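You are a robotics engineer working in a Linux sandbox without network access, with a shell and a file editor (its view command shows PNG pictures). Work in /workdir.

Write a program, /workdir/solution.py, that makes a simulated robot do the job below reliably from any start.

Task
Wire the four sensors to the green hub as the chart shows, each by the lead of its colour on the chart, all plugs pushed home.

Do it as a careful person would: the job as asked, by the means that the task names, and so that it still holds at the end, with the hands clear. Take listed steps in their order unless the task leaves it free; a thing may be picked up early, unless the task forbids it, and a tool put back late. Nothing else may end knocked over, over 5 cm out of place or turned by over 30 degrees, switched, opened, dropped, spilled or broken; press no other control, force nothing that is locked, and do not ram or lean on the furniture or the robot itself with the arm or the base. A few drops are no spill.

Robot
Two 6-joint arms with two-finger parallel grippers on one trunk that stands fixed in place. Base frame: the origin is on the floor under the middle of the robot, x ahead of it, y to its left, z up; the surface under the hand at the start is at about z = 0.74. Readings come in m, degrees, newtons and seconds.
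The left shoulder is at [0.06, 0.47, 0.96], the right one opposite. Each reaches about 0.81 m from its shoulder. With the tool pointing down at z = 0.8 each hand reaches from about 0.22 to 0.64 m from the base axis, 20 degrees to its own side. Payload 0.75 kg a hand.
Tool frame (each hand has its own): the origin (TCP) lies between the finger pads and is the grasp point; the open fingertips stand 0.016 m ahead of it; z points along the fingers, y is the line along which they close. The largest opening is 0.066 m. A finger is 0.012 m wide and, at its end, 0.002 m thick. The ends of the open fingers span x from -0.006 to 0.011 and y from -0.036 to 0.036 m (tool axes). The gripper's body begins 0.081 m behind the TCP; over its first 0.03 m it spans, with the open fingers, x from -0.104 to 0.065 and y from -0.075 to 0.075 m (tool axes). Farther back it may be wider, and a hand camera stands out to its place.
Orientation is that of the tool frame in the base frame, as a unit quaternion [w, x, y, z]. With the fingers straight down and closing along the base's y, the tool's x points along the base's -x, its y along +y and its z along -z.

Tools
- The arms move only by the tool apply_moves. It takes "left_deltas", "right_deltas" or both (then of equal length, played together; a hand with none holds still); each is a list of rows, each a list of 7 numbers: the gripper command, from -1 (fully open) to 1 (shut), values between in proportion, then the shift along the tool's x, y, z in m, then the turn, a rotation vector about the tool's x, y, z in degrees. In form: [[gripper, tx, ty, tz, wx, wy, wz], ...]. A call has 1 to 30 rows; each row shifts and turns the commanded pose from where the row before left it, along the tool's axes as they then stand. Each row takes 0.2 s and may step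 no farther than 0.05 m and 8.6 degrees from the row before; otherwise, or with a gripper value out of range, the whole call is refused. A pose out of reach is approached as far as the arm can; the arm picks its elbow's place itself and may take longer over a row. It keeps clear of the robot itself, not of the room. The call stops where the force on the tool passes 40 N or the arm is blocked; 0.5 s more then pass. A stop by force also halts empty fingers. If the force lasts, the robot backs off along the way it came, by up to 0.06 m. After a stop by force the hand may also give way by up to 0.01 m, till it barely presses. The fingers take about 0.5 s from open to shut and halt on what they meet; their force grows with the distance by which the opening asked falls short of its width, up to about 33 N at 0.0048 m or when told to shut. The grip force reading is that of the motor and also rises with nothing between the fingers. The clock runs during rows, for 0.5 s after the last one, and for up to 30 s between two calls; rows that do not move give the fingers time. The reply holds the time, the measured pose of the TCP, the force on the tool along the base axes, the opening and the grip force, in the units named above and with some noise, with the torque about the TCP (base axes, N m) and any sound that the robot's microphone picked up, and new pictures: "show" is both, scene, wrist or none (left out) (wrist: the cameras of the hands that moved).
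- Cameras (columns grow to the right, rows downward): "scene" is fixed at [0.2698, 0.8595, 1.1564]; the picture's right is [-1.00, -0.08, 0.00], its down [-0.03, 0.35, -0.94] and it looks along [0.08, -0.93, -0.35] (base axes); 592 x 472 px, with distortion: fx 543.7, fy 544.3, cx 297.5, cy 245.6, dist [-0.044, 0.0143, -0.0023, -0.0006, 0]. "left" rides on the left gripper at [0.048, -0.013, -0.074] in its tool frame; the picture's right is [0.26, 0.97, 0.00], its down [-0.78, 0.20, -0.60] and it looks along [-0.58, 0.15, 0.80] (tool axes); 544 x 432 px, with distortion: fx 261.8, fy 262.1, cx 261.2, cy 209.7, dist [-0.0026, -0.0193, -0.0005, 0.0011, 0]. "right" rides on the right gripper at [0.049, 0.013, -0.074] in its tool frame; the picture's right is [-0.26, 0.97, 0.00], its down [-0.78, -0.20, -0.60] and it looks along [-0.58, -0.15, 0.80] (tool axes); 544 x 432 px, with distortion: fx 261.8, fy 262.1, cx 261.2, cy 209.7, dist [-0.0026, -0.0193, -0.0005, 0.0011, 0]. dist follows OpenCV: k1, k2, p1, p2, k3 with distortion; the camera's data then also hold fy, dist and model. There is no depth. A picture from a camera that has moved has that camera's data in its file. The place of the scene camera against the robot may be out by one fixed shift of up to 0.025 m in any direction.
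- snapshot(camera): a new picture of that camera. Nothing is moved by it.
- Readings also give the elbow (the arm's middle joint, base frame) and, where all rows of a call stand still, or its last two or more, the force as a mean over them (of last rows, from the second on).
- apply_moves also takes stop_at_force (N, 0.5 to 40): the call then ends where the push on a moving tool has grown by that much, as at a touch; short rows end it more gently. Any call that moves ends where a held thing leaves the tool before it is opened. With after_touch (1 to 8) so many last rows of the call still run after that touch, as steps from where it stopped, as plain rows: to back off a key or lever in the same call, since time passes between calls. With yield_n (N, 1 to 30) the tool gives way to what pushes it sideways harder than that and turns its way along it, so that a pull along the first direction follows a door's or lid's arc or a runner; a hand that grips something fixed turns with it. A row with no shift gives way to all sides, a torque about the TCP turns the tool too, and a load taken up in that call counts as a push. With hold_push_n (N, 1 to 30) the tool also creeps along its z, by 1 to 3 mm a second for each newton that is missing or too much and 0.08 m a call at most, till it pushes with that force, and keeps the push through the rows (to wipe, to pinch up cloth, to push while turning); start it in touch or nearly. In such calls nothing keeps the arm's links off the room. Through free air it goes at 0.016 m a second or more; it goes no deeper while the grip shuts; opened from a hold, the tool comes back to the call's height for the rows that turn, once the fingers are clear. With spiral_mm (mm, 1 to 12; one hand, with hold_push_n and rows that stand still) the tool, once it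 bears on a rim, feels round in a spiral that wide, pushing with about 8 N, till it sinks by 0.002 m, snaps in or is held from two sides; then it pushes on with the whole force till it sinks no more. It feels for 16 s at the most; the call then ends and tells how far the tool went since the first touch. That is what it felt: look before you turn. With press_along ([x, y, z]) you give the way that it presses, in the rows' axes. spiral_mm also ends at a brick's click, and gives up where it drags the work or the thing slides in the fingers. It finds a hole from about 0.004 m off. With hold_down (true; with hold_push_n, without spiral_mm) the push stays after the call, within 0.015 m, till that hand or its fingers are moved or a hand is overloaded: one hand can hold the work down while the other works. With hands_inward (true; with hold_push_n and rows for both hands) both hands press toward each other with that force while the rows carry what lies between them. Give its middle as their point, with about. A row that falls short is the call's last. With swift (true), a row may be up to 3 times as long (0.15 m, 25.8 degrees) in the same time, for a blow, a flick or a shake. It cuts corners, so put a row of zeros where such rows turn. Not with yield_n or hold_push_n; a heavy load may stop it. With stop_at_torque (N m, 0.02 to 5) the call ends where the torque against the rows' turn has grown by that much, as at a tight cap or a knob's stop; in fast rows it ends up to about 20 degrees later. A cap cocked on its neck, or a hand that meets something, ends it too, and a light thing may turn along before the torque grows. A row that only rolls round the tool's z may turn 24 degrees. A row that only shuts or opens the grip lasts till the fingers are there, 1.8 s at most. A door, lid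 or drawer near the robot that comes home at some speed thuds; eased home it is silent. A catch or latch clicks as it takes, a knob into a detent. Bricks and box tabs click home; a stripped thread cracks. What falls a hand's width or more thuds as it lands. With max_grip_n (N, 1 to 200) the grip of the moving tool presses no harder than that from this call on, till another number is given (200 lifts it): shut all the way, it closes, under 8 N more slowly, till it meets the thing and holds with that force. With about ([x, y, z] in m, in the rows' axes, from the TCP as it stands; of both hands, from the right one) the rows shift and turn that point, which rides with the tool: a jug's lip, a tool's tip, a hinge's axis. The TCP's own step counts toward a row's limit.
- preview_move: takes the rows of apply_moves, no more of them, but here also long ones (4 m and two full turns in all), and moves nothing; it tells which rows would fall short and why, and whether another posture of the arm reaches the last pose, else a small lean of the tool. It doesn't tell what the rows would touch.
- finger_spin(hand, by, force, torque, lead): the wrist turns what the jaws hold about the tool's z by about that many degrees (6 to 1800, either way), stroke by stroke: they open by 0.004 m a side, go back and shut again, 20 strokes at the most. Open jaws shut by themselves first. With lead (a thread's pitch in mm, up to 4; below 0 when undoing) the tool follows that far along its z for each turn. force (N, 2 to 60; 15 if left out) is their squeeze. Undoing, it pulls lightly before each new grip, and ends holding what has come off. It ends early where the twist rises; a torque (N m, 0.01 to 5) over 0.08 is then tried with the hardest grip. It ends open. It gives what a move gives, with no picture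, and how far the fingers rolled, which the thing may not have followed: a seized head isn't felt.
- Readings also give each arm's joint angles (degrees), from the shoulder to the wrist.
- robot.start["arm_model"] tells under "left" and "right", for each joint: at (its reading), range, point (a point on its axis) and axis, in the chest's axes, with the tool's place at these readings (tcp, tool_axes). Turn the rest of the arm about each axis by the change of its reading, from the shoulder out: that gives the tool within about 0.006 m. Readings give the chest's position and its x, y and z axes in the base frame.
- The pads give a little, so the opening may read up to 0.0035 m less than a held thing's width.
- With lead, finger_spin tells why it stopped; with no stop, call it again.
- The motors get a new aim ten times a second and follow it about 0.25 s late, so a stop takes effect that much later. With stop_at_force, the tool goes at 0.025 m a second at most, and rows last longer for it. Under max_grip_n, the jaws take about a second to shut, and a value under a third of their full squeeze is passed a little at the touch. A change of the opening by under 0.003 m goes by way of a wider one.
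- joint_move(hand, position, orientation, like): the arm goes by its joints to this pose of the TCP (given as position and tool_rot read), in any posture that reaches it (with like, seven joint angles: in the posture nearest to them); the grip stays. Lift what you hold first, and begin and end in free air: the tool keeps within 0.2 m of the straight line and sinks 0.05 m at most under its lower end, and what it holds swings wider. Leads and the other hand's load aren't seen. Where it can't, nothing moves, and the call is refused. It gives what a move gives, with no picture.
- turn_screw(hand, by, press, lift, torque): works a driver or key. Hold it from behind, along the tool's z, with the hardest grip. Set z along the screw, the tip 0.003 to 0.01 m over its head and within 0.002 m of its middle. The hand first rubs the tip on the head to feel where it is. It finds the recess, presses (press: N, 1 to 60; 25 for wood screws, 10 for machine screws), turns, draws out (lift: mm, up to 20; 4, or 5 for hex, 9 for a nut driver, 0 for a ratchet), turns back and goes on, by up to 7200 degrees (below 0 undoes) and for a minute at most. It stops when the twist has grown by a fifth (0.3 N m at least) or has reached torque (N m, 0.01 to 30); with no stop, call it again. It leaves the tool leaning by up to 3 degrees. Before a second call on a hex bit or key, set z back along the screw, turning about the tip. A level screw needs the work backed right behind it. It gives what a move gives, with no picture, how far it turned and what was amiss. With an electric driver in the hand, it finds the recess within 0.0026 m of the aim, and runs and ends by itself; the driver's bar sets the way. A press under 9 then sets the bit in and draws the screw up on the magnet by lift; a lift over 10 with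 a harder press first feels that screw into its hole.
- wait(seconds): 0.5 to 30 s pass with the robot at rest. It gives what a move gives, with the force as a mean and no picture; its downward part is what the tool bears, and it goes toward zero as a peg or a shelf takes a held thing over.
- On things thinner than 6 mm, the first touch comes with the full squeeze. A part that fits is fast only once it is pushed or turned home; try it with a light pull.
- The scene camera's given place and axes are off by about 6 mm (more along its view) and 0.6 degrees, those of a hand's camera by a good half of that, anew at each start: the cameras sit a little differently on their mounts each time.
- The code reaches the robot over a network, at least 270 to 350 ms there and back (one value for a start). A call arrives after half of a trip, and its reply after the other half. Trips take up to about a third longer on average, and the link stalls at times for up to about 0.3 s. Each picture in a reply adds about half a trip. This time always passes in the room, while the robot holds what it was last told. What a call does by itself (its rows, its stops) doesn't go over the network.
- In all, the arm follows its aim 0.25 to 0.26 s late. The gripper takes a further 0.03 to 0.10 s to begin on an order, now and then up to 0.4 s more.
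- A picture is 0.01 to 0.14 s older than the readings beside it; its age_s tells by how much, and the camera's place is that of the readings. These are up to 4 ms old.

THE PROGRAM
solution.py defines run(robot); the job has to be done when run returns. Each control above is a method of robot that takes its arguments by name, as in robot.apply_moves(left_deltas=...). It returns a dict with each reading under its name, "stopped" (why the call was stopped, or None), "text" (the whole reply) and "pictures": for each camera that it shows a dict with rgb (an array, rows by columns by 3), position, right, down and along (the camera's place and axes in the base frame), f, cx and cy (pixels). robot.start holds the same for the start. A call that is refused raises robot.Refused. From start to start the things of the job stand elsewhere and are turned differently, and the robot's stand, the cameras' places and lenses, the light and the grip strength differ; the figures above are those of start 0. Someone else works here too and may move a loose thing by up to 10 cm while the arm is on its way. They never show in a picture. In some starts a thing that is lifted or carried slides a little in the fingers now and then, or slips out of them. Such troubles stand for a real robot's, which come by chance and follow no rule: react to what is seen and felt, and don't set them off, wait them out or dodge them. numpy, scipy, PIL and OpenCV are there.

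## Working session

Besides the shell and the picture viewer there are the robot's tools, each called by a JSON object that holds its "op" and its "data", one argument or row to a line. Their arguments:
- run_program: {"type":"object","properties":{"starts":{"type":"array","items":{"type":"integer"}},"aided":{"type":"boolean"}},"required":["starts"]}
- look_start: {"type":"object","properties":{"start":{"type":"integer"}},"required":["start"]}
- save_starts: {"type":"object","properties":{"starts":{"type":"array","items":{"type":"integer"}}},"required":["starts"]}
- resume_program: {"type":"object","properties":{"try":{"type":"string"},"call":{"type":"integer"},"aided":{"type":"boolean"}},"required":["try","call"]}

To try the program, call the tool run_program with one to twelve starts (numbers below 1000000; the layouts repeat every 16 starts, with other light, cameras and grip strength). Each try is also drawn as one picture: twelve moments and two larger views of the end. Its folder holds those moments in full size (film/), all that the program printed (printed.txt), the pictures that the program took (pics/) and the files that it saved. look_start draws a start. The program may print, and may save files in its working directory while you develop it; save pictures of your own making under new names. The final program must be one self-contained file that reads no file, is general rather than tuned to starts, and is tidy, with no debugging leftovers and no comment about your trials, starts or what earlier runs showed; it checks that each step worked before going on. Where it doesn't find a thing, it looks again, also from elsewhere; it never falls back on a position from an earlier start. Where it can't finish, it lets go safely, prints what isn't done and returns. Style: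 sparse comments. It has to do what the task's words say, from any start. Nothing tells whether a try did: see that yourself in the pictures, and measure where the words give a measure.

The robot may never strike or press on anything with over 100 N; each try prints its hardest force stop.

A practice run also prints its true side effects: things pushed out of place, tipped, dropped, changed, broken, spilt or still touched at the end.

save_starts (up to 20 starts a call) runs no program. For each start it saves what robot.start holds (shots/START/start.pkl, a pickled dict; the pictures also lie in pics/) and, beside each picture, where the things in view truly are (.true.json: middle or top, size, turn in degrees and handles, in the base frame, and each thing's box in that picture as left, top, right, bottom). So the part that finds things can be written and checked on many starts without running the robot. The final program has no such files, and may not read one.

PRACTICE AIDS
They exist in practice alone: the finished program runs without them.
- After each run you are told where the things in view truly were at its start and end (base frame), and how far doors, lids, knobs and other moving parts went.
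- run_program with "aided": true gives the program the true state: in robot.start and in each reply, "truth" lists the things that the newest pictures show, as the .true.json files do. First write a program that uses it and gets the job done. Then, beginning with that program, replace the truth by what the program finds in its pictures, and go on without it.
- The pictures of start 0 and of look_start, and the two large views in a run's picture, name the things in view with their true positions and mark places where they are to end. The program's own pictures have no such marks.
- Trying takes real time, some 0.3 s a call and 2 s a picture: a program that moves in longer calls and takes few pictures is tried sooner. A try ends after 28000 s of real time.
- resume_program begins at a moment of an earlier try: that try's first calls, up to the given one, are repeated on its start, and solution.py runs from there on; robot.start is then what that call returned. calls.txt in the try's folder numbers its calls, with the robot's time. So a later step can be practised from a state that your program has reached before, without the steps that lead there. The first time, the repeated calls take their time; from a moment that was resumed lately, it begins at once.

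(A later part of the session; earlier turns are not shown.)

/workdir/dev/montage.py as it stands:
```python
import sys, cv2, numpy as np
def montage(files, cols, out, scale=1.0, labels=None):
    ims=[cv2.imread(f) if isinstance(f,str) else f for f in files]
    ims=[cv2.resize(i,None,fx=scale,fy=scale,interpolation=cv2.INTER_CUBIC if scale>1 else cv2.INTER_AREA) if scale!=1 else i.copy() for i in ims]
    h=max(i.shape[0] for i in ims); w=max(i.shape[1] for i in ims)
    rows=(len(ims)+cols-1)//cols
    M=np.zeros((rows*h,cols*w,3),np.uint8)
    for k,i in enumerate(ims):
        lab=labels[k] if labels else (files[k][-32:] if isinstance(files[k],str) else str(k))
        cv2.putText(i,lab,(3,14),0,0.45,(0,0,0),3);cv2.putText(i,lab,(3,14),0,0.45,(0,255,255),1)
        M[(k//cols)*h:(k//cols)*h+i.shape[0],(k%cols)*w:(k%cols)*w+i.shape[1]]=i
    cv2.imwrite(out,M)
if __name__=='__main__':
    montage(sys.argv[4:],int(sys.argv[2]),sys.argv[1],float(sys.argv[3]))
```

```bash
cd /workdir && ls -la . src dev runs && cat src/00_head.py src/10_view.py src/20_rail.py
```

```text
.:
total 72
drwxr-xr-x  9 agent agent  4096 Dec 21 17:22 .
drwxr-xr-x 22 root  root   4096 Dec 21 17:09 ..
drwxr-xr-x  2 agent agent  4096 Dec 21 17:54 dev
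drwxr-xr-x  2 agent agent  4096 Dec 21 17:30 out
drwxr-xr-x  2 agent agent  4096 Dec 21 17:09 pics
drwxr-xr-x 10 agent agent  4096 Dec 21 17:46 runs
drwxr-xr-x 18 agent agent  4096 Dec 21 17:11 shots
-rw-r--r--  1 agent agent 35605 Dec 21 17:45 solution.py
drwxr-xr-x  2 agent agent  4096 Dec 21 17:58 src
drwxr-xr-x  3 agent agent  4096 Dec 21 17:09 start0

dev:
total 60
drwxr-xr-x 2 agent agent 4096 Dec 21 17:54 .
drwxr-xr-x 9 agent agent 4096 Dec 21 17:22 ..
-rw-r--r-- 1 agent agent 2714 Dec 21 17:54 G.pkl
-rw-r--r-- 1 agent agent 2115 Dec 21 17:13 base.py
-rwxr-xr-x 1 agent agent   57 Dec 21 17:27 build.sh
-rw-r--r-- 1 agent agent 2007 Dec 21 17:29 cal3.py
-rw-r--r-- 1 agent agent 2600 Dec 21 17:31 cal4.py
-rw-r--r-- 1 agent agent 2177 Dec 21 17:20 calib.py
-rw-r--r-- 1 agent agent 5231 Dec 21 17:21 calib2.py
-rw-r--r-- 1 agent agent 1332 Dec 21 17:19 cam.py
-rw-r--r-- 1 agent agent 1505 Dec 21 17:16 kin.py
-rw-r--r-- 1 agent agent  470 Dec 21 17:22 lib.py
-rw-r--r-- 1 agent agent  867 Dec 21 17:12 montage.py
-rw-r--r-- 1 agent agent  404 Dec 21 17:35 rec.py

runs:
total 40
drwxr-xr-x 10 agent agent 4096 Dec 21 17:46 .
drwxr-xr-x  9 agent agent 4096 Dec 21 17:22 ..
drwxr-xr-x  4 agent agent 4096 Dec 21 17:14 002_start0
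drwxr-xr-x  4 agent agent 4096 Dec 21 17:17 003_start0
drwxr-xr-x  4 agent agent 4096 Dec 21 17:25 004_start0
drwxr-xr-x  4 agent agent 4096 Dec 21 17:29 005_start0
drwxr-xr-x  4 agent agent 4096 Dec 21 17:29 005_start1
drwxr-xr-x  4 agent agent 4096 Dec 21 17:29 005_start12
drwxr-xr-x  4 agent agent 4096 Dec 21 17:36 006_start0
drwxr-xr-x  4 agent agent 4096 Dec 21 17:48 007_start0

src:
total 52
drwxr-xr-x 2 agent agent 4096 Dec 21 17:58 .
drwxr-xr-x 9 agent agent 4096 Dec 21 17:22 ..
-rw-r--r-- 1 agent agent 1112 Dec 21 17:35 00_head.py
-rw-r--r-- 1 agent agent 3304 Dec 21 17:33 10_view.py
-rw-r--r-- 1 agent agent 7272 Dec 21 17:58 20_rail.py
-rw-r--r-- 1 agent agent 2708 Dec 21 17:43 22_fingers.py
-rw-r--r-- 1 agent agent 6676 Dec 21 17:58 25_plug.py
-rw-r--r-- 1 agent agent 4920 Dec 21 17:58 30_arm.py
-rw-r--r-- 1 agent agent 6704 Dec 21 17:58 35_hand.py
import cv2
import numpy as np
from scipy.ndimage import map_coordinates
from scipy.optimize import least_squares
from scipy.spatial.transform import Rotation as Rot

EX, EY, EZ = np.eye(3)
TABLE_Z = 0.74


def unit(v):
    return v / (np.linalg.norm(v, axis=-1, keepdims=True) + 1e-12)


def turn(axis, degrees):
    return Rot.from_rotvec(np.asarray(axis) * np.radians(degrees)).as_matrix()


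def rotvec(R):
    return Rot.from_matrix(R).as_rotvec()


def frame(R=np.eye(3), p=(0, 0, 0)):
    T = np.eye(4)
    T[:3, :3], T[:3, 3] = R, p
    return T


def inv(T):
    return frame(T[:3, :3].T, -T[:3, :3].T @ T[:3, 3])


def apply(T, P):
    return np.asarray(P) @ T[:3, :3].T + T[:3, 3]


def step(x):
    """The frame of a shift x[:3] and a rotation vector x[3:]."""
    return frame(Rot.from_rotvec(x[3:]).as_matrix(), x[:3])


def gap(A, B):
    """Shift and rotation vector from frame A to frame B, in A's axes."""
    D = inv(A) @ B
    return np.r_[D[:3, 3], rotvec(D[:3, :3])]


def heading(v):
    return np.degrees(np.arctan2(v[1], v[0]))


def wrap(degrees):
    return (degrees + 180) % 360 - 180


# ---------------------------------------------------------------- pictures

HUES = {'orange': (12, 15), 'yellow': (46, 13), 'green': (142, 22),
        'teal': (183, 15), 'blue': (221, 16), 'pink': (322, 24)}


class View:
    """A picture and its camera. T takes camera axes (right, down, along) to the base frame."""

    def __init__(self, pic):
        rgb = np.asarray(pic['rgb'], np.float32)
        self.h, self.w = rgb.shape[:2]
        axes = np.column_stack([pic['right'], pic['down'], pic['along']])
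        self.T = frame(Rot.from_matrix(axes).as_matrix(), pic['position'])
        self.K = np.array([[pic['f'], 0, pic['cx']], [0, pic.get('fy', pic['f']), pic['cy']], [0, 0, 1.0]])
        self.dist = np.array(pic.get('dist', np.zeros(5)), float)
        flat = rgb[::3, ::3].reshape(-1, 3)
        hi, lo = flat.max(1), flat.min(1)
        grey = flat[(hi > 70) & (hi < 245) & (hi - lo < 0.22 * hi)]
        if len(grey) > 200:
            rgb = rgb / np.median(grey / grey.mean(1, keepdims=True), axis=0).astype(np.float32)
        self.light = np.median(grey[:, 1]) if len(grey) > 200 else 130.0
        self.rgb = cv2.GaussianBlur(rgb, (0, 0), 0.7)
        self.lo, self.hi = self.rgb.min(2), self.rgb.max(2)
        hsv = cv2.cvtColor(self.rgb, cv2.COLOR_RGB2HSV)
        self.hue, self.sat = hsv[..., 0], hsv[..., 1]
        self.masks = {}

    def mask(self, colour):
        """How well each pixel fits a colour, from 0 to 1."""
        if colour not in self.masks:
            if colour == 'black':
                m = ramp(self.hi / np.clip(self.light, 100, 150), 0.66, 0.46) * ramp(self.hi - self.lo, 26, 16)
            elif colour == 'grey':
                m = ramp(self.hi, 50, 70) * ramp(self.sat, 0.3, 0.2)
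            else:
                hue, width = HUES[colour]
                m = (ramp(np.abs(wrap(self.hue - hue)), width + 5, width - 3)
                     * ramp(self.sat, 0.2, 0.36) * ramp(self.hi - self.lo, 12, 24))
            self.masks[colour] = m.astype(np.float32)
        return self.masks[colour]

    def project(self, P, T=None):
        T = self.T if T is None else T
        C = (np.asarray(P) - T[:3, 3]) @ T[:3, :3]
        z = np.maximum(C[..., 2], 1e-4)
        x, y = np.clip(C[..., 0] / z, -3, 3), np.clip(C[..., 1] / z, -3, 3)
        k1, k2, p1, p2, k3 = self.dist
        r2 = np.minimum(x * x + y * y, 2.2)
        g = 1 + r2 * (k1 + r2 * (k2 + r2 * k3))
        u = x * g + 2 * p1 * x * y + p2 * (r2 + 2 * x * x)
        v = y * g + p1 * (r2 + 2 * y * y) + 2 * p2 * x * y
        return np.stack([self.K[0, 0] * u + self.K[0, 2], self.K[1, 1] * v + self.K[1, 2]], -1)

    def rays(self, uv):
        n = cv2.undistortPoints(np.asarray(uv, float).reshape(-1, 1, 2), self.K, self.dist)[:, 0]
        return np.c_[n, np.ones(len(n))] @ self.T[:3, :3].T

    def on_level(self, uv, z):
        d = self.rays(uv)
        return self.T[:3, 3] + d * ((z - self.T[2, 3]) / np.minimum(d[:, 2], -1e-3))[:, None]

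    def inside(self, uv, margin=2):
        return ((uv >= margin) & (uv <= [self.w - 1 - margin, self.h - 1 - margin])).all(-1)


def ramp(x, zero, one):
    return np.clip((x - zero) / (one - zero), 0, 1)


def sample(image, uv, order=1):
    return map_coordinates(image, [uv[..., 1], uv[..., 0]], order=order, mode='constant')


# ---------------------------------------------------------------- the rail
# The bench frame lies on the table under the middle of the hub's face: x into the sockets, z up.

SOCKET_Z = 0.0427
PORTS = {1: 0.063, 2: 0.021, 3: -0.021, 4: -0.063}
SENSORS = {'black': 0.255, 'blue': 0.155, 'orange': -0.155, 'grey': -0.255}
HUB_TOP, SENSOR_TOP = 0.0362, 0.0342
BOX_COLOURS = ['green'] + list(SENSORS)
HOLE = -1


def rail_edges():
    """Points on the edges of labels and socket rings: place, way to the bright side, face normal, box."""
    rows = []

    def label(centre, a, b, half_a, half_b, face, box):
        for u, v, hu, hv in ((a, b, half_a, half_b), (b, a, half_b, half_a)):
            for s in (-1, 1):
                for t in np.linspace(-0.8, 0.8, 10 if hv > 0.02 else 5):
                    rows.append(np.r_[centre + s * hu * u + t * hv * v, -s * u, face, box])

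    def ring(y, box):
        for x, radius, s, kind in ((-0.001, 0.0108, -1, box), (-0.001, 0.0081, 1, box), (0, 0.0043, 1, HOLE)):
            for a in np.linspace(0, 2 * np.pi, 16, endpoint=False):
                d = np.cos(a) * EY + np.sin(a) * EZ
                rows.append(np.r_[[x, y, 0] + radius * d, s * d, -EX, kind])

    for y in PORTS.values():
        label(np.array([0, y, 0.0229]), EY, EZ, 0.0092, 0.0082, -EX, 0)
        label(np.array([0.0132, y, HUB_TOP]), EY, EX, 0.0092, 0.0096, EZ, 0)
        ring(y, 0)
    for box, y in enumerate(SENSORS.values(), 1):
        label(np.array([0, y, 0.0219]), EY, EZ, 0.0252, 0.0072, -EX, box)
        label(np.array([0.0133, y, SENSOR_TOP]), EY, EX, 0.0252, 0.0076, EZ, box)
        ring(y, box)
    rows = np.array(rows)
    return rows[:, :3] + SOCKET_Z * EZ, rows[:, 3:6], rows[:, 6:9], rows[:, 9].astype(int)


EDGE_P, EDGE_N, EDGE_FACE, EDGE_BOX = rail_edges()


def rail_guess(views):
    """Coarse rail frame from the colours of the boxes, searched over the whole bench."""
    boxes = {'green': (0, 0.088), 'blue': (SENSORS['blue'], 0.026), 'orange': (SENSORS['orange'], 0.026)}
    probes = []
    for colour, (y, half) in boxes.items():
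        ys = y + np.linspace(-0.85, 0.85, 9 if half > 0.05 else 3) * half
        P = [(x, v, z) for v in ys for x, z in ((0, -0.018), (0, 0.01), (0.002, 0.035), (0.028, 0.036), (0.046, 0.036))]
        P += [(x, y + s * (half + 0.022), z) for s in (-1, 1) for x, z in ((0.01, 0.036), (0.04, 0.036))]
        P += [(x, v, z) for v in ys for x, z in ((-0.012, -0.034), (0.068, 0.036))]
        weight = np.r_[np.ones(5 * len(ys)), np.full(4, -1.0), np.full(2 * len(ys), -1.0)]
        probes.append((colour, np.array(P), weight / np.sqrt(len(ys))))
    maps = [{c: cv2.GaussianBlur(v.mask(c), (0, 0), 2.5) for c in boxes} for v in views]

    def best(xs, ys, yaws):
        grid = np.stack(np.meshgrid(xs, ys, [TABLE_Z + SOCKET_Z]), -1).reshape(-1, 1, 3)
        found = []
        for yaw in yaws:
            score = sum(sample(m[c], v.project(grid + P @ turn(EZ, yaw).T), 0) @ w
                        for v, m in zip(views, maps) for c, P, w in probes)
            found.append((score.max(), *grid[score.argmax(), 0, :2], yaw))
        return max(found)

    _, x, y, yaw = best(np.arange(0.38, 0.70, 0.012), np.arange(-0.28, 0.28, 0.012), np.arange(-28, 29, 4))
    near = np.linspace(-1, 1, 9)
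    _, x, y, yaw = best(x + 0.012 * near, y + 0.012 * near, yaw + 4 * near)
    return frame(turn(EZ, yaw), [x, y, TABLE_Z])


def fit_rail(view, T0, reach=14, wide=False):
    """The camera's pose in the rail frame from the label and ring edges, starting at T0.

    Returns the pose, its information matrix (camera axes) and the edge points that fit; or None.
    """
    C = apply(inv(T0), EDGE_P)
    uv = view.project(EDGE_P, T0)
    facing = -(unit(EDGE_P - T0[:3, 3]) * EDGE_FACE).sum(1)
    seen = (C[:, 2] > 0.03) & view.inside(uv, -reach) & (facing > 0.25) & (facing > 1.5 * C[:, 2])
    seen &= ((EDGE_BOX != HOLE) | (C[:, 2] < 0.22 * facing)) & (wide | (sample(view.clear, uv, 0) > 0))
    if seen.sum() < 20:
        return None
    P, N, F, box, uv = EDGE_P[seen], EDGE_N[seen], EDGE_FACE[seen], EDGE_BOX[seen], uv[seen]
    n = unit(view.project(P + 1e-4 * np.cross(N, F), T0) - uv) @ [[0, 1], [-1, 0]]
    n *= np.sign(((view.project(P + 1e-4 * N, T0) - uv) * n).sum(1))[:, None]
    level = np.log(view.lo + 25)

    def strength(at, order=1, base=1.0):
        """Contrast across the edge at pixels (point, trial, 2), where its dark side has the box's colour."""
        m = base * n[:, None]
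        rise = sample(level, at + m, order) - sample(level, at - m, order)
        for b, colour in enumerate(BOX_COLOURS):
            k = box == b
            rise[k] *= 0.15 + 0.85 * sample(view.mask(colour), at[k] - m[k] - n[k, None], 0)
            rise[k] *= 2.0 if colour == 'grey' else 1
        return rise * view.inside(at, 3)

    shifts = np.stack(np.meshgrid(*[np.arange(-reach, reach + 1, 2.0)] * 2), -1).reshape(-1, 2)
    nearness = 1 - 0.15 * (shifts ** 2).sum(1) / reach ** 2
    middle, trials = uv[view.inside(uv, -reach)].mean(0), []
    for zoom in (0.92, 0.96, 1, 1.04, 1.08) if wide else (0.975, 1, 1.025):
        for roll in (-5, -2.5, 0, 2.5, 5) if wide else (-1.5, 0, 1.5):
            at = middle + zoom * (uv - middle) @ turn(EZ, roll)[:2, :2]
            score = np.clip(strength(at[:, None] + shifts, 0, 1.5) - 0.08, 0, 0.4).sum(0) * nearness
            trials.append((score.max(), at + shifts[score.argmax()]))

    def refine(at):
        prior = np.r_[[0.012] * 3, [0.05] * 3]
        x = np.zeros(6)
        for span in (4, 3, 3, 2, 1.5, 1.5):
            ts = np.arange(-span, span + 0.01, 0.5)
            g = strength(at[:, None] + n[:, None] * ts[:, None])
            k = np.argmax(np.minimum(g, 0.5) * (1 - 0.4 * (ts / span) ** 2), axis=1)
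            e = at + n * ts[k, None]
            fine = np.arange(-1.5, 1.51, 0.25)
            line = e[:, None] + n[:, None] * fine[:, None]
            rise = sample(view.lo, line + 0.8 * n[:, None]) - sample(view.lo, line - 0.8 * n[:, None])
            w = np.maximum(rise - 0.75 * rise.max(1, keepdims=True), 0) + 1e-9
            e = e + n * (w @ fine / w.sum(1))[:, None]
            ok = (g[np.arange(len(k)), k] > 0.12) & (rise[:, 1:-1].max(1) > rise[:, [0, -1]].max(1))
            if ok.sum() < 15:
                return 0, None
            x, info = robust_fit(lambda x: ((view.project(P[ok], T0 @ step(x)) - e[ok]) * n[ok]).sum(1),
                                 x, prior, span / 4)
            at = view.project(P, T0 @ step(x))
        ok &= np.abs(((at - e) * n).sum(1)) < 0.7
        return ok.sum(), (T0 @ step(x), info, np.flatnonzero(seen)[ok])

    trials.sort(key=lambda t: -t[0])
    return max((refine(at) for _, at in trials[:3 if wide else 2]), key=lambda r: r[0])[1]


def robust_fit(misfit, x, prior, scale, rounds=3):
    """Gauss-Newton on pixel misfits with Cauchy weights and a zero-mean prior. Gives x and its information."""
    for _ in range(rounds):
        r = misfit(x)
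        J = np.stack([(misfit(x + d) - r) / 1e-3 for d in np.diag(1e-3 * prior)], 1)
        JW = J.T / (1 + (r / scale) ** 2) / (2 * scale) ** 2
        x = x - prior * np.linalg.solve(JW @ J + np.eye(len(x)), JW @ r + x / prior)
    return x, JW @ J / np.outer(prior, prior)
```

```bash
cd /workdir && cat src/22_fingers.py src/25_plug.py src/30_arm.py src/35_hand.py
```

```text
# ---------------------------------------------------------------- the fingers
# Tool frame points of a finger: x, distance outward from its pad, z.

FINGER_TIP = np.array([(0.0133, 0.0093, -0.005), (0.0093, -0.0002, 0.016), (-0.0009, -0.0003, 0.016),
                       (-0.0163, 0.0036, -0.03)])
FINGER_PARTS = (np.vstack([FINGER_TIP, [(0.018, 0.003, -0.024), (0.018, 0.018, -0.024)]]),
                np.array([(x, y, z) for x, z in ((-0.017, -0.03), (0.018, -0.028), (0.021, -0.045), (-0.022, -0.068),
                                                 (0.012, -0.068)) for y in (0.004, 0.042)]))


def finger_points(P, side, width):
    return np.asarray(P) * [1, side, 1] + [0, side * width / 2, 0]


def fit_mount(view, mount, width):
    """The camera's true place on the gripper, from the outline of the open fingertips; or None."""
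    P, along = [], []
    for side in (-1, 1):
        corners = finger_points(FINGER_TIP, side, width)
        for a, b, count in zip(corners, corners[1:], (12, 6, 16)):
            P += [a + (b - a) * t for t in np.linspace(0.15, 0.85, count)]
            along += [side * unit(b - a)] * count
    P = np.array(P)
    n = unit(view.project(P + 1e-4 * np.array(along), mount) - view.project(P, mount)) @ [[0, 1], [-1, 0]]
    level = np.log(view.hi + 10)
    shifts = np.stack(np.meshgrid(*[np.arange(-0.009, 0.0091, 0.001)] * 3), -1).reshape(-1, 1, 3)
    uv = view.project(P - shifts @ mount[:3, :3].T, mount)
    score = np.clip(sample(level, uv + 2.5 * n, 0) - sample(level, uv - 2.5 * n, 0), 0, 0.7).sum(1)
    x = np.r_[shifts[score.argmax(), 0], 0, 0, 0]
    for span in (4, 3, 2):
        at, ts = view.project(P, mount @ step(x)), np.arange(-span, span + 0.01, 0.25)
        line = at[:, None] + n[:, None] * ts[:, None]
        rise = sample(view.hi, line + n[:, None]) - sample(view.hi, line - n[:, None])
        w = np.maximum(rise - 0.7 * rise.max(1, keepdims=True), 0) + 1e-9
        e, ok = at + n * (w @ ts / w.sum(1))[:, None], rise.max(1) > 15
        x, _ = robust_fit(lambda x: ((view.project(P, mount @ step(x)) - e) * n).sum(1) * ok,
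                          x, np.r_[[0.003] * 3, [0.005] * 3], span / 4)
    ok &= np.abs(((view.project(P, mount @ step(x)) - e) * n).sum(1)) < 1
    return mount @ step(x) if ok.mean() > 0.6 else None


def finger_free(view, mount, width):
    """1 where the fingers don't cover the picture."""
    clear = np.ones((view.h, view.w), np.float32)
    for side in (-1, 1):
        for part in FINGER_PARTS:
            uv = view.project(finger_points(part, side, width), mount)
            cv2.fillConvexPoly(clear, cv2.convexHull(np.round(np.clip(uv, -2000, 2000)).astype(np.int32)), 0)
    return clear

# ---------------------------------------------------------------- plugs
# Plug frame: origin in the middle of the coloured body, x toward the pin. Profiles are (x, radius).

RADIUS, TIP, SHOULDER = 0.0075, 0.0343, 0.0243
BODY = ((0.0131, 0.0072), (0.0121, RADIUS), (-0.0114, RADIUS), (-0.0133, 0.0062))
RELIEF = ((-0.0133, 0.005), (-0.0227, 0.0031))
COLLAR = ((SHOULDER, 0.0062), (SHOULDER - 0.001, 0.0072), (0.0133, 0.0072))
PIN = ((TIP, 0.0026), (TIP - 0.0012, 0.0037), (SHOULDER, 0.0037))


def plug_frame(p, axis):
    x = unit(np.asarray(axis, float))
    y = unit(np.cross(EZ, x))
    return frame(np.column_stack([x, y, np.cross(x, y)]), p)


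def outline(view, T, profile, spacing=2.5):
    """Points round a part's outline: plug frame places, outward picture normals, and the polygon."""
    a = np.linspace(0, 2 * np.pi, 40, endpoint=False)
    P = np.vstack([np.c_[np.full(len(a), x), r * np.cos(a), r * np.sin(a)] for x, r in profile])
    uv = view.project(apply(T, P)).astype(np.float32)
    k = cv2.convexHull(uv, returnPoints=False)[:, 0]
    k = np.r_[k, k[0]]
    sides = np.diff(uv[k], axis=0)
    run = np.r_[0, np.cumsum(np.linalg.norm(sides, axis=1) + 1e-6)]
    s = np.arange(0, run[-1], max(spacing, run[-1] / 90))
    i = np.searchsorted(run, s, side='right') - 1
    t = ((s - run[i]) / (run[i + 1] - run[i]))[:, None]
    n = unit(sides[i] @ [[0, -1], [1, 0]])
    n *= np.sign(((uv[k[i]] - uv.mean(0)) * n).sum(1))[:, None]
    return P[k[i]] * (1 - t) + P[k[i + 1]] * t, n, uv[k]


def within(polygon, uv, margin=0.0):
    return np.array([cv2.pointPolygonTest(polygon, (float(u), float(v)), True) > -margin for u, v in uv], bool)


def fit_plug(view, colour, T0, spread, held=False, spans=(5, 3, 2, 2)):
    """Refines a plug's frame from its coloured outline. Gives it and the share of the outline that fits."""
    if colour == 'black':
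        tint, fine = -0.8 * np.log(view.hi + 15), -view.hi
    else:
        fine = (view.hi - view.lo) * ramp(np.abs(wrap(view.hue - HUES[colour][0])), 40, 20)
        tint = np.sqrt(fine + 10) / 10
    T, x = T0, np.zeros(7)
    for span in spans:
        (Pb, nb, body), (Pr, nr, relief) = outline(view, T, BODY), outline(view, T, RELIEF)
        kb = ~within(relief, view.project(apply(T, Pb)), 1) & ~(held & (np.abs(Pb[:, 0]) < 0.009))
        kr = ~within(body, view.project(apply(T, Pr)), 1) & (Pr[:, 0] > -0.022)
        P, n = np.vstack([Pb[kb], Pr[kr]]), np.vstack([nb[kb], nr[kr]])
        at = view.project(apply(T, P))
        ts = np.arange(-span, span + 0.01, 0.25)
        line = at[:, None] + n[:, None] * ts[:, None]
        g, drop = (sample(image, line - n[:, None]) - sample(image, line + n[:, None]) for image in (tint, fine))
        g *= ramp(sample(view.mask(colour), line - 2.5 * n[:, None]), 0, 0.4)
        if not held:
            g *= sample(view.clear, line, 0)
        k = np.argmax(g * (1 - 0.3 * (ts / span) ** 2), axis=1)
        drop *= np.abs(ts - ts[k, None]) < 1.6
        w = np.maximum(drop - 0.75 * drop.max(1, keepdims=True), 0) + 1e-9
        ok, e = g[np.arange(len(k)), k] > 0.1, at + n * (w @ ts / w.sum(1))[:, None]
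        if ok.sum() < 8:
            return T0, 0.0
        # x[6]: light and blur make an outline seem to swell or shrink all round
        x, _ = robust_fit(lambda x: ((view.project(apply(T0 @ step(x[:6]), P[ok])) - e[ok]) * n[ok]).sum(1) + x[6],
                          x, np.r_[spread, 0.3], span / 3)
        T = T0 @ step(x[:6])
    miss = np.abs(((view.project(apply(T, P)) - e) * n).sum(1) + x[6])
    return T, float(np.mean(ok & (miss < 1.3)))


def find_plugs(view, colour, allowed):
    """Plugs of a colour that lie on the table where allowed(points) holds: a list of (score, frame)."""
    mask = view.mask(colour) * view.clear
    thick = cv2.distanceTransform(cv2.morphologyEx((mask > 0.5).astype(np.uint8), cv2.MORPH_CLOSE, np.ones((2, 2))),
                                  cv2.DIST_L2, 5)
    rows, cols = np.nonzero((thick >= 2.5) & (thick >= cv2.dilate(thick, np.ones((5, 5)))))
    if not len(rows):
        return []
    spots = view.on_level(np.c_[cols, rows], RADIUS)
    size = thick[rows, cols] * apply(inv(view.T), spots)[:, 2] / view.K[0, 0]
    keep = (size > 0.0042) & (size < 0.017) & allowed(spots)
    seeds = []
    for p in spots[keep][np.argsort(-size[keep])]:
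        if all(np.linalg.norm(p - s) > 0.007 for s in seeds):
            seeds.append(p)
    smooth = cv2.GaussianBlur(mask, (0, 0), 1.0)
    found = []
    for seed in seeds[:40]:
        trials = []
        for yaw in range(0, 360, 10):
            R = turn(EZ, yaw)
            wide = unit(np.cross(R[:, 0], seed - view.T[:3, 3]))
            lean = min(abs(unit(seed - view.T[:3, 3]) @ R[:, 0]), 0.9)
            hidden = RADIUS * lean / np.sqrt(1 - lean ** 2)
            probes = [(x, y, 1.0) for x in (-0.01, -0.004, 0.004, 0.01) for y in (-0.0045, 0, 0.0045)]
            probes += [(x - hidden, 0, 1.2) for x in (-0.016, -0.02, -0.026)]
            probes += [(0.018 + hidden, y, -1.5) for y in (-0.004, 0, 0.004)] + [(0.025 + hidden, 0, -1.5)]
            probes += [(x, y, -0.6) for x in (-0.008, 0, 0.008) for y in (-0.0105, 0.0105)]
            probes += [(-0.021 - hidden, y, -0.8) for y in (-0.007, 0.007)]
            x, y, w = np.array(probes).T
            shifts = np.array([(a, b, 0) for a in np.arange(-0.009, 0.0091, 0.003) for b in (-0.002, 0, 0.002)]) @ R.T
            uv = view.project(seed + shifts[:, None] + np.outer(x, R[:, 0]) + np.outer(y, wide))
            score = sample(smooth, uv, 0) @ w / w[w > 0].sum()
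            trials.append((score.max(), frame(R, seed + shifts[score.argmax()])))
        score, T = max(trials, key=lambda t: t[0])
        if score < 0.5:
            continue
        T, share = fit_plug(view, colour, T, (0.004, 0.004, 0.001, 1e-4, 0.03, 0.2))
        metal = view.project(apply(T, [(x, y, z) for x in (0.017, 0.021) for y, z in ((-0.004, 0.005), (0, 0.006), (0.004, 0.005))]))
        shine = np.mean(sample(view.clear * (1 - view.mask(colour)), metal, 0))
        if share > 0.35 and shine > 0.4:
            found.append((score + share, T))
    plugs = []
    for score, T in sorted(found, key=lambda f: -f[0]):
        if all(np.linalg.norm(T[:3, 3] - U[:3, 3]) > 0.0125 for _, U in plugs):
            plugs.append((score, T))
    return plugs



def hide_plug(view, T):
    """Takes a plug's silhouette out of the picture's clear part."""
    if apply(inv(view.T), T[:3, 3])[2] > 0.05:
        hull = outline(view, T, ((TIP + 0.001, 0.005), (SHOULDER, 0.009), (-0.014, 0.009), (-0.025, 0.005)))[2]
        cv2.fillConvexPoly(view.clear, np.round(hull).astype(np.int32), 0)

# ---------------------------------------------------------------- the arms

DOWN = np.diag([-1.0, 1, -1])
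OPEN = 0.066


def pose(p, yaw=0.0, pitch=0.0, roll=0.0):
    """Tool frame: fingers down, camera behind; pitch tips the fingers ahead, roll leans the wrist to the left."""
    return frame(turn(EZ, yaw) @ turn(EX, -roll) @ turn(EY, -pitch) @ DOWN, p)


def pose_angles(T):
    yaw, roll, pitch = Rot.from_matrix(T[:3, :3] @ DOWN).as_euler('ZXY', degrees=True)
    return np.array([yaw, -pitch, -roll])


class Arm:
    """Kinematics and commands of one arm, in the base frame as its motors read it."""

    def __init__(self, robot, side):
        self.robot, self.side, self.sign = robot, side, 1 if side == 'left' else -1
        start = robot.start
        model = start['arm_model'][side]
        self.used = [i for i, a in enumerate(model['axis']) if np.linalg.norm(a) > 0.5]
        chest = frame(np.array(start['chest axes']).T, start['chest position'])
        self.at = np.array(model['at'])[self.used]
        self.low, self.high = np.array(model['range'])[self.used].T
        self.axes = unit(np.array(model['axis'])[self.used] @ chest[:3, :3].T)
        self.points = apply(chest, np.array(model['point'])[self.used])
        self.home = chest @ frame(Rot.from_matrix(np.array(model['tool_axes']).T).as_matrix(), model['tcp'])
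        self.cross = np.array([np.cross(np.eye(3), a) for a in self.axes])
        self.read(start)
        self.cmd = self.q.copy()
        self.opening = self.width
        self.mount = inv(self.chain(self.q)[0]) @ View(start['pictures'][side]).T

    def chain(self, q):
        """Tool frame, joint axes and points on them at joint angles q."""
        a = np.radians(q - self.at)[:, None, None]
        turns = np.eye(3) + np.sin(a) * self.cross + (1 - np.cos(a)) * self.cross @ self.cross
        R, t, axes, points = np.eye(3), np.zeros(3), np.empty((6, 3)), np.empty((6, 3))
        for i, (o, M) in enumerate(zip(self.points, turns)):
            axes[i], points[i] = R @ self.axes[i], R @ o + t
            t, R = t + R @ (o - M @ o), R @ M
        return frame(R, t) @ self.home, axes, points

    def solve(self, goal, q, model=None):
        """Joint angles near q that put the tool at goal, or None."""
        q = np.array(q, float)
        for _ in range(30):
            T, axes, points = (model or self.chain)(q)
            e = np.r_[goal[:3, 3] - T[:3, 3], 0.2 * rotvec(goal[:3, :3] @ T[:3, :3].T)]
            if np.abs(e).max() < 2e-5:
                return q
            J = np.vstack([np.cross(axes, T[:3, 3] - points).T, 0.2 * axes.T])
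            d = np.degrees(np.linalg.solve(J.T @ J + 1e-6 * np.eye(6), J.T @ e))
            q = np.clip(q + d * min(1, 25 / np.abs(d).max()), self.low, self.high)
        return None

    def read(self, reply):
        s = self.side
        w, x, y, z = reply[s + '_tool_rot']
        T = frame(Rot.from_quat([x, y, z, w]).as_matrix(), reply[s + '_position'])
        coarse = np.array(reply[s + '_joint angles'])[self.used]
        fine = self.solve(T, coarse)
        self.q = coarse if fine is None or np.abs(fine - coarse).max() > 1 else fine
        self.force = np.array(reply[s + '_wrist_force'])
        self.width = reply[s + '_grip_width']
        self.reply = reply

    def drive(self, path=(), hold=1, ease=True, **options):
        """Sends the commanded joints through the given angles. False if the robot stopped short."""
        qs = [self.cmd]
        for q in path:
            qs += list(np.linspace(qs[-1], q, int(np.abs(q - qs[-1]).max() / 4) + 2)[1:])
        Ts = [self.chain(q)[0] for q in qs]
        gaps = np.reshape([gap(A, B) for A, B in zip(Ts, Ts[1:])], (-1, 2, 3))
        run = np.r_[0, np.cumsum((np.linalg.norm(gaps, axis=2) / [0.04, 0.12]).max(1) + 1e-6)]
        # Slowing to the end keeps the joints from coasting past their usual lag.
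        marks, stride = [run[-1]], 0.025 if ease else 0.2
        while marks[0] > 1.3 * stride:
            marks.insert(0, marks[0] - min(stride, max(0.3, 0.55 * marks[0])))
            stride = min(2.2 * stride, 0.9) if ease else stride
        grip, rows, T0 = float(np.clip(1 - 2 * self.opening / OPEN, -1, 1)), [], Ts[0]
        for mark in marks if path else ():
            T = self.chain(np.array([np.interp(mark, run, column) for column in np.transpose(qs)]))[0]
            d, T0 = gap(T0, T), T
            rows.append([grip, *map(float, d[:3]), *map(float, np.degrees(d[3:]))])
        rows += [[grip, 0, 0, 0, 0, 0, 0]] * hold
        for i in range(0, len(rows), 30):
            last = options if i + 30 >= len(rows) else {}
            self.read(self.robot.apply_moves(**{self.side + '_deltas': rows[i:i + 30]}, **last))
            if self.reply['stopped'] or 'out of reach' in self.reply['text']:
                self.cmd = self.q.copy()
                return False
        self.cmd = qs[-1]
        return True


class Trouble(Exception):
    """A step that did not work."""


class Hand(Arm):
    """An arm that knows where its tool truly is on the bench, from what its camera has seen of the rail."""

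    # Unknowns: joint zeros, camera mount (shift, turn), base on the bench (x, y, z, yaw).
    SPREAD = np.r_[0.01, 0.006, 0.008, 0.04, 0.04, 0.05, [0.0007] * 3, [0.004] * 3, 0.02, 0.02, 0.004, 0.04]
    SCATTER = np.r_[[0.001] * 3, [0.005] * 3]
    # A joint trails its command by BIAS + SLACK (degrees) while it turns up, by BIAS - SLACK while it turns down.
    BIAS = np.array([0, -0.6, 0.05, -0.2, -0.2, 0])
    SLACK = np.array([0.15, 1.2, 0.45, 0.35, 0.25, 0.4])
    STIFFNESS = np.array([150, 300, 380, 50, 100, 30])

    def __init__(self, robot, side, bench):
        super().__init__(robot, side)
        self.base0 = inv(bench)
        self.lens = fit_mount(View(robot.start['pictures'][side]), self.mount, self.width)
        self.sights, self.held = [], None
        self.bias, self.way = self.BIAS.copy(), np.zeros(6)
        self.adopt(np.zeros(len(self.SPREAD)))

    def adopt(self, x):
        self.errors = x
        self.zeros = np.degrees(x[:6])
        self.eye = self.lens @ step(x[6:12])
        self.base = step(np.r_[x[12:15], 0, 0, x[15]]) @ self.base0
        self.local = np.eye(4)

    def true_chain(self, q):
        T, axes, points = self.chain(q + self.zeros)
        B = self.local @ self.base
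        return B @ T, axes @ B[:3, :3].T, apply(B, points)

    def tool(self):
        return self.true_chain(self.q)[0]

    def learn(self, q, T, info):
        weight = np.linalg.inv(np.linalg.inv(info + np.eye(6)) + np.diag(self.SCATTER ** 2))
        self.sights = self.sights[:12] + self.sights[12:][-15:] + [(q, inv(T), np.linalg.cholesky(weight).T)]

        def misfit(x):
            self.adopt(x)
            D = np.array([Ti @ self.base @ self.chain(q + self.zeros)[0] @ self.eye for q, Ti, _ in self.sights])
            d = np.c_[D[:, :3, 3], rotvec(D[:, :3, :3])]
            return np.r_[np.concatenate([s[2] @ e for s, e in zip(self.sights, d)]), x / self.SPREAD]

        self.adopt(least_squares(misfit, self.errors, x_scale=self.SPREAD, loss='soft_l1', f_scale=2, max_nfev=6).x)

    def see(self, learn=True):
        """The newest picture of this hand, placed on the bench by the rail where it shows."""
        if self.side not in (self.reply.get('pictures') or {}):
            self.drive(show='wrist')
        view = View(self.reply['pictures'][self.side])
        q = self.solve(view.T @ inv(self.mount), self.q)
        if q is not None and np.abs(q - self.q).max() < 1:
            self.q = q
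        view.T = self.tool() @ self.eye
        free = finger_free(view, self.lens, self.width)
        view.clear = free.copy()
        if self.held is not None:
            hide_plug(view, self.tool() @ self.held)
        rough = len(self.sights) < 2
        fit = fit_rail(view, view.T, 36 if rough else 12, rough)
        view.anchored = fit is not None and len(fit[2]) >= (100 if rough else 28)
        if view.anchored and len(fit[2]) < 60:
            view.anchored = np.abs(view.project(EDGE_P[fit[2]], fit[0]) - view.project(EDGE_P[fit[2]])).mean() < 4
        if view.anchored:
            T, info, view.edges = fit
            self.local = np.eye(4)
            if learn:
                self.learn(self.q, T, info)
            guess = self.tool() @ self.eye
            view.T = guess @ step(np.linalg.solve(info + np.diag(1 / self.SCATTER ** 2), info @ gap(guess, T)))
            self.local = view.T @ inv(guess)
        view.clear = free
        return view

    def joints(self, T, q=None):
        """Joint angles for the tool pose T, sought from q or from the usual posture; None if out of reach."""
        if q is None:
            shoulder = apply(self.base, self.points[0])
            out = heading(T[:3, 3] - shoulder) + heading(self.base[0, :3] * [1, -1, 1]) * -1
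            waist = -self.sign * out
            roll = waist + self.sign * self.unwrapped(pose_angles(T)[0])
            q = np.array([waist, 30, 90, 0, 45, roll])
        q = self.solve(T, np.clip(q, self.low, self.high), self.true_chain)
        return None if q is None or self.room(q) < 0 else q

    def unwrapped(self, yaw):
        return wrap(yaw + 45 * self.sign) - 45 * self.sign

    def room(self, q):
        """Degrees left before a joint's end or a stretched elbow or wrist."""
        return min((q - self.low).min() - 3, (self.high - q).min() - 3, q[2] - 20, q[4] - 5)

    def route(self, T):
        """Joint angles along the way to T: a straight one where the arm can follow it."""
        T0, q, path = self.tool(), self.q, []
        a0, a1 = pose_angles(T0), pose_angles(T)
        for a in (a0, a1):
            a[0] = self.unwrapped(a[0])
        shift = T[:3, 3] - T0[:3, 3]
        n = int(max(np.linalg.norm(shift) / 0.02, np.abs(a1 - a0).max() / 6)) + 1
        for k in range(1, n + 1):
            found = self.joints(pose(T0[:3, 3] + shift * k / n, *(a0 + (a1 - a0) * k / n)), q)
            if found is None and k == n:
                found = self.joints(T)
                if found is None:
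                    raise Trouble(f'the {self.side} hand cannot reach {T[:3, 3].round(3)}')
            if found is not None:
                path.append(q := found)
        return path

    def go(self, T, free=True, **options):
        """Moves the tool to T, commanding each joint as far ahead as it trails."""
        path, q0, orders = self.route(T), self.q, []
        for q in path:
            self.way = np.where(np.abs(q - q0) > 0.03, np.sign(q - q0), self.way)
            orders += [p + self.bias + self.way * self.SLACK for p in ((q,) if orders else (q0, q))]
            q0 = q
        if not self.drive(orders, **options):
            raise Trouble(f'the {self.side} hand was stopped on its way')
        if free:
            self.bias = np.clip(self.bias + q0 - self.q, self.BIAS - 0.9, self.BIAS + 0.9)

    def press(self, T, force, point, **options):
        """Commands the pose T and, beyond it, as much as the soft joints need to exert force at point."""
        q = self.solve(T, self.q, self.true_chain)
        if q is None:
            raise Trouble(f'the {self.side} hand cannot reach {T[:3, 3].round(3)}')
        _, axes, points = self.true_chain(q)
        torque = np.cross(axes, point - points) @ force
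        goal = q + self.bias + self.way * self.SLACK + np.degrees(torque / self.STIFFNESS)
        return self.drive([np.clip(goal, self.low + 0.5, self.high - 0.5)], ease=False, **options)

    def grasp(self, opening, **options):
        self.opening = opening
        return self.drive(hold=4, **options)
```

```bash
cd /workdir && cat dev/build.sh dev/lib.py dev/rec.py /tmp/main.py
```

```text
#!/bin/bash
cd /workdir; cat src/*.py "$@" > solution.py
import glob, pickle, sys, json, time, os
sys.path.insert(0,'/workdir/dev')
from montage import montage
for _f in sorted(glob.glob('/workdir/src/*.py')):
    exec(compile(open(_f).read(),_f,'exec'))
def bgr(v): return np.clip(v.rgb[:,:,::-1],0,255).astype(np.uint8).copy()
def dots(im,uv,col,s=1,r=1):
    for u in np.reshape(uv,(-1,2)):
        if np.abs(u).max()<5000: cv2.circle(im,(int((u[0]+.5)*s),int((u[1]+.5)*s)),r,col,-1)
def up(im): return im[::-1,::-1].copy()

import pickle as _pickle
class Recorder:
    def __init__(s, robot):
        s.robot, s.start, s.Refused, s.log = robot, robot.start, robot.Refused, []
    def __getattr__(s, name):
        f = getattr(s.robot, name)
        def call(**kw):
            r = f(**kw); s.log.append((name, kw, r)); return r
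        return call
    def save(s):
        _pickle.dump((s.start, s.log), open('log.pkl', 'wb'))
np.set_printoptions(precision=1, suppress=True, linewidth=170)
def run(robot):
    robot = Recorder(robot); views = []
    try: main(robot, views)
    finally:
        robot.save(); _pickle.dump(views, open('views.pkl', 'wb'))
def main(robot, views):
    G = rail_guess([View(p) for p in robot.start['pictures'].values()])
    L, R = Hand(robot, 'left', G), Hand(robot, 'right', G)
    def rep(h, T, tag):
        e = gap(T, h.tool()); print(tag, 'err', (h.tool()[:3,3]-T[:3,3])*1e3, np.degrees(e[3:]), 'F', h.force, 'w', h.width, 'cmd-q', h.cmd-h.q, h.reply['stopped'] or '', [l for l in h.reply['text'].split('\n') if 'sound' in l or 'hear' in l or 'click' in l])
    def look(h, tag, learn=True):
        v = h.see(learn); views.append(dict(tag=tag, pic=h.reply['pictures'][h.side], T=v.T, eye=h.eye, lens=h.lens, width=h.width, truth=h.reply.get('truth'), q=h.q, side=h.side))
        print('   see', len(views)-1, v.anchored and len(v.edges), gap(v.T, inv(h.local)@v.T)[:3]*1e3); return v
    R.go(inv(G) @ pose([0.3, -0.33, 1.0]))
    for h, col, y, roll, pitch in ((L, 'yellow', PORTS[1], 10, 22), (R, 'black', SENSORS['grey'], 0, 15)):
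        sg = h.sign
        for p, a in (([-.12,.08,.18],(0,25,0)), ([-.09,.06,.10],(0,25,20)), ([-.11,.14,.10],(-65,20,0)), ([-.15,.06,.11],(30,5,0)) if sg > 0 else ([-.16,.16,.13],(0,0,0))):
            T = pose([p[0], sg*p[1]-(0.05 if sg < 0 else 0), p[2]], sg*a[0], a[1], sg*a[2]); h.go(T, show='wrist'); v = look(h, 'survey')
        ok = lambda P: (P[:,0] > -.35) & (P[:,0] < -.01)
        plugs = find_plugs(v, col, ok)
        print([(round(s,2), T[:3,3]*1e3) for s, T in plugs])
        plug = max([f for f in plugs if f[0] > 1.4], key=lambda f: f[1][0,3])[1]
        h.opening = 0.03
        def grip_pose(plug, up):
            return pose([plug[0,3], plug[1,3], 0.001 + up], heading(plug[:,0]), pitch) @ frame(p=[-0.0093, 0, -0.016]) @ frame(p=DOWN @ turn(EY, pitch) @ [-0.004, 0, 0])
        for up_ in (0.05, 0.022):
            T = grip_pose(plug, up_); h.go(T, show='wrist'); rep(h, T, 'hover'); v = look(h, 'hover')
            plugs = find_plugs(v, col, ok); print([(round(s,2), T[:3,3]*1e3) for s, T in plugs])
            plug = min(plugs, key=lambda f: np.linalg.norm(f[1][:3,3]-plug[:3,3]))[1]
        T = grip_pose(plug, 0.010); h.go(T); rep(h, T, 'low')
        T = grip_pose(plug, 0); h.go(T, free=False); rep(h, T, 'down')
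        h.opening = 0.0; h.drive([], hold=5); rep(h, T, 'shut')
        held = inv(h.tool()) @ plug_frame([plug[0,3], plug[1,3], RADIUS], [plug[0,0], plug[1,0], 0])
        tilt = np.degrees(np.arctan2(held[2,0], -held[0,0]))
        held = frame(turn(EY, tilt) @ DOWN, held[:3,3] * [1,0,1]); print('held', held[:3,3]*1e3, tilt)
        T = grip_pose(plug, 0.05); h.go(T, show='wrist'); rep(h, T, 'up'); v = look(h, 'up')
        def refit(v):
            P, share = fit_plug(v, col, h.tool() @ held, (0.002, 0.0005, 0.001, 1e-4, 0.015, 0.008))
            print('   held', (gap(held, inv(h.tool()) @ P) * np.r_[[1e3]*3, [57.3]*3]), round(share, 2), 'tip', (apply(P, [TIP,0,0]) - [0,y,SOCKET_Z])*1e3, np.degrees(P[1:3,0]))
            return inv(h.tool()) @ P
        now = refit(v)
        at = lambda x: frame(turn(EX, -roll), [x-TIP, y, SOCKET_Z]) @ inv(now)
        for x in (-0.06, -0.035, -0.02, -0.010):
            T = at(x); h.go(T, show='wrist'); rep(h, T, 'front'); now = refit(look(h, 'front'))
        T = at(-0.002); h.go(T, show='wrist'); rep(h, T, 'near'); refit(look(h, 'near'))
        def tr(): print('   truth', [(t['centre'], t['tilt']) for t in h.reply['truth'] if t['name'] == col+' plug'])
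        tr()
        T = at(0.010)
        for F in (0.01, 3, 6, 10, 15, 20):
            h.press(T, F*EX, np.array([0, y, SOCKET_Z]), hold=2, show='wrist'); rep(h, T, f'push {F}'); refit(look(h, 'push', False)); tr()
        for F in (0.01, -3):
            h.press(T, F*EX, np.array([0, y, SOCKET_Z]), hold=2, show='wrist'); rep(h, T, f'push {F}'); refit(look(h, 'push', False)); tr()
        h.drive([h.q], hold=1); rep(h, T, 'relax')
        h.opening = 0.026; h.drive([], hold=3); rep(h, T, 'open')
        T = frame(p=[-0.015, 0, 0.035]) @ h.tool(); h.go(T, show='both'); rep(h, T, 'off'); look(h, 'off'); tr()
        h.go(pose([-.15, sg*.3, .2], 0, 10), show='both')
```

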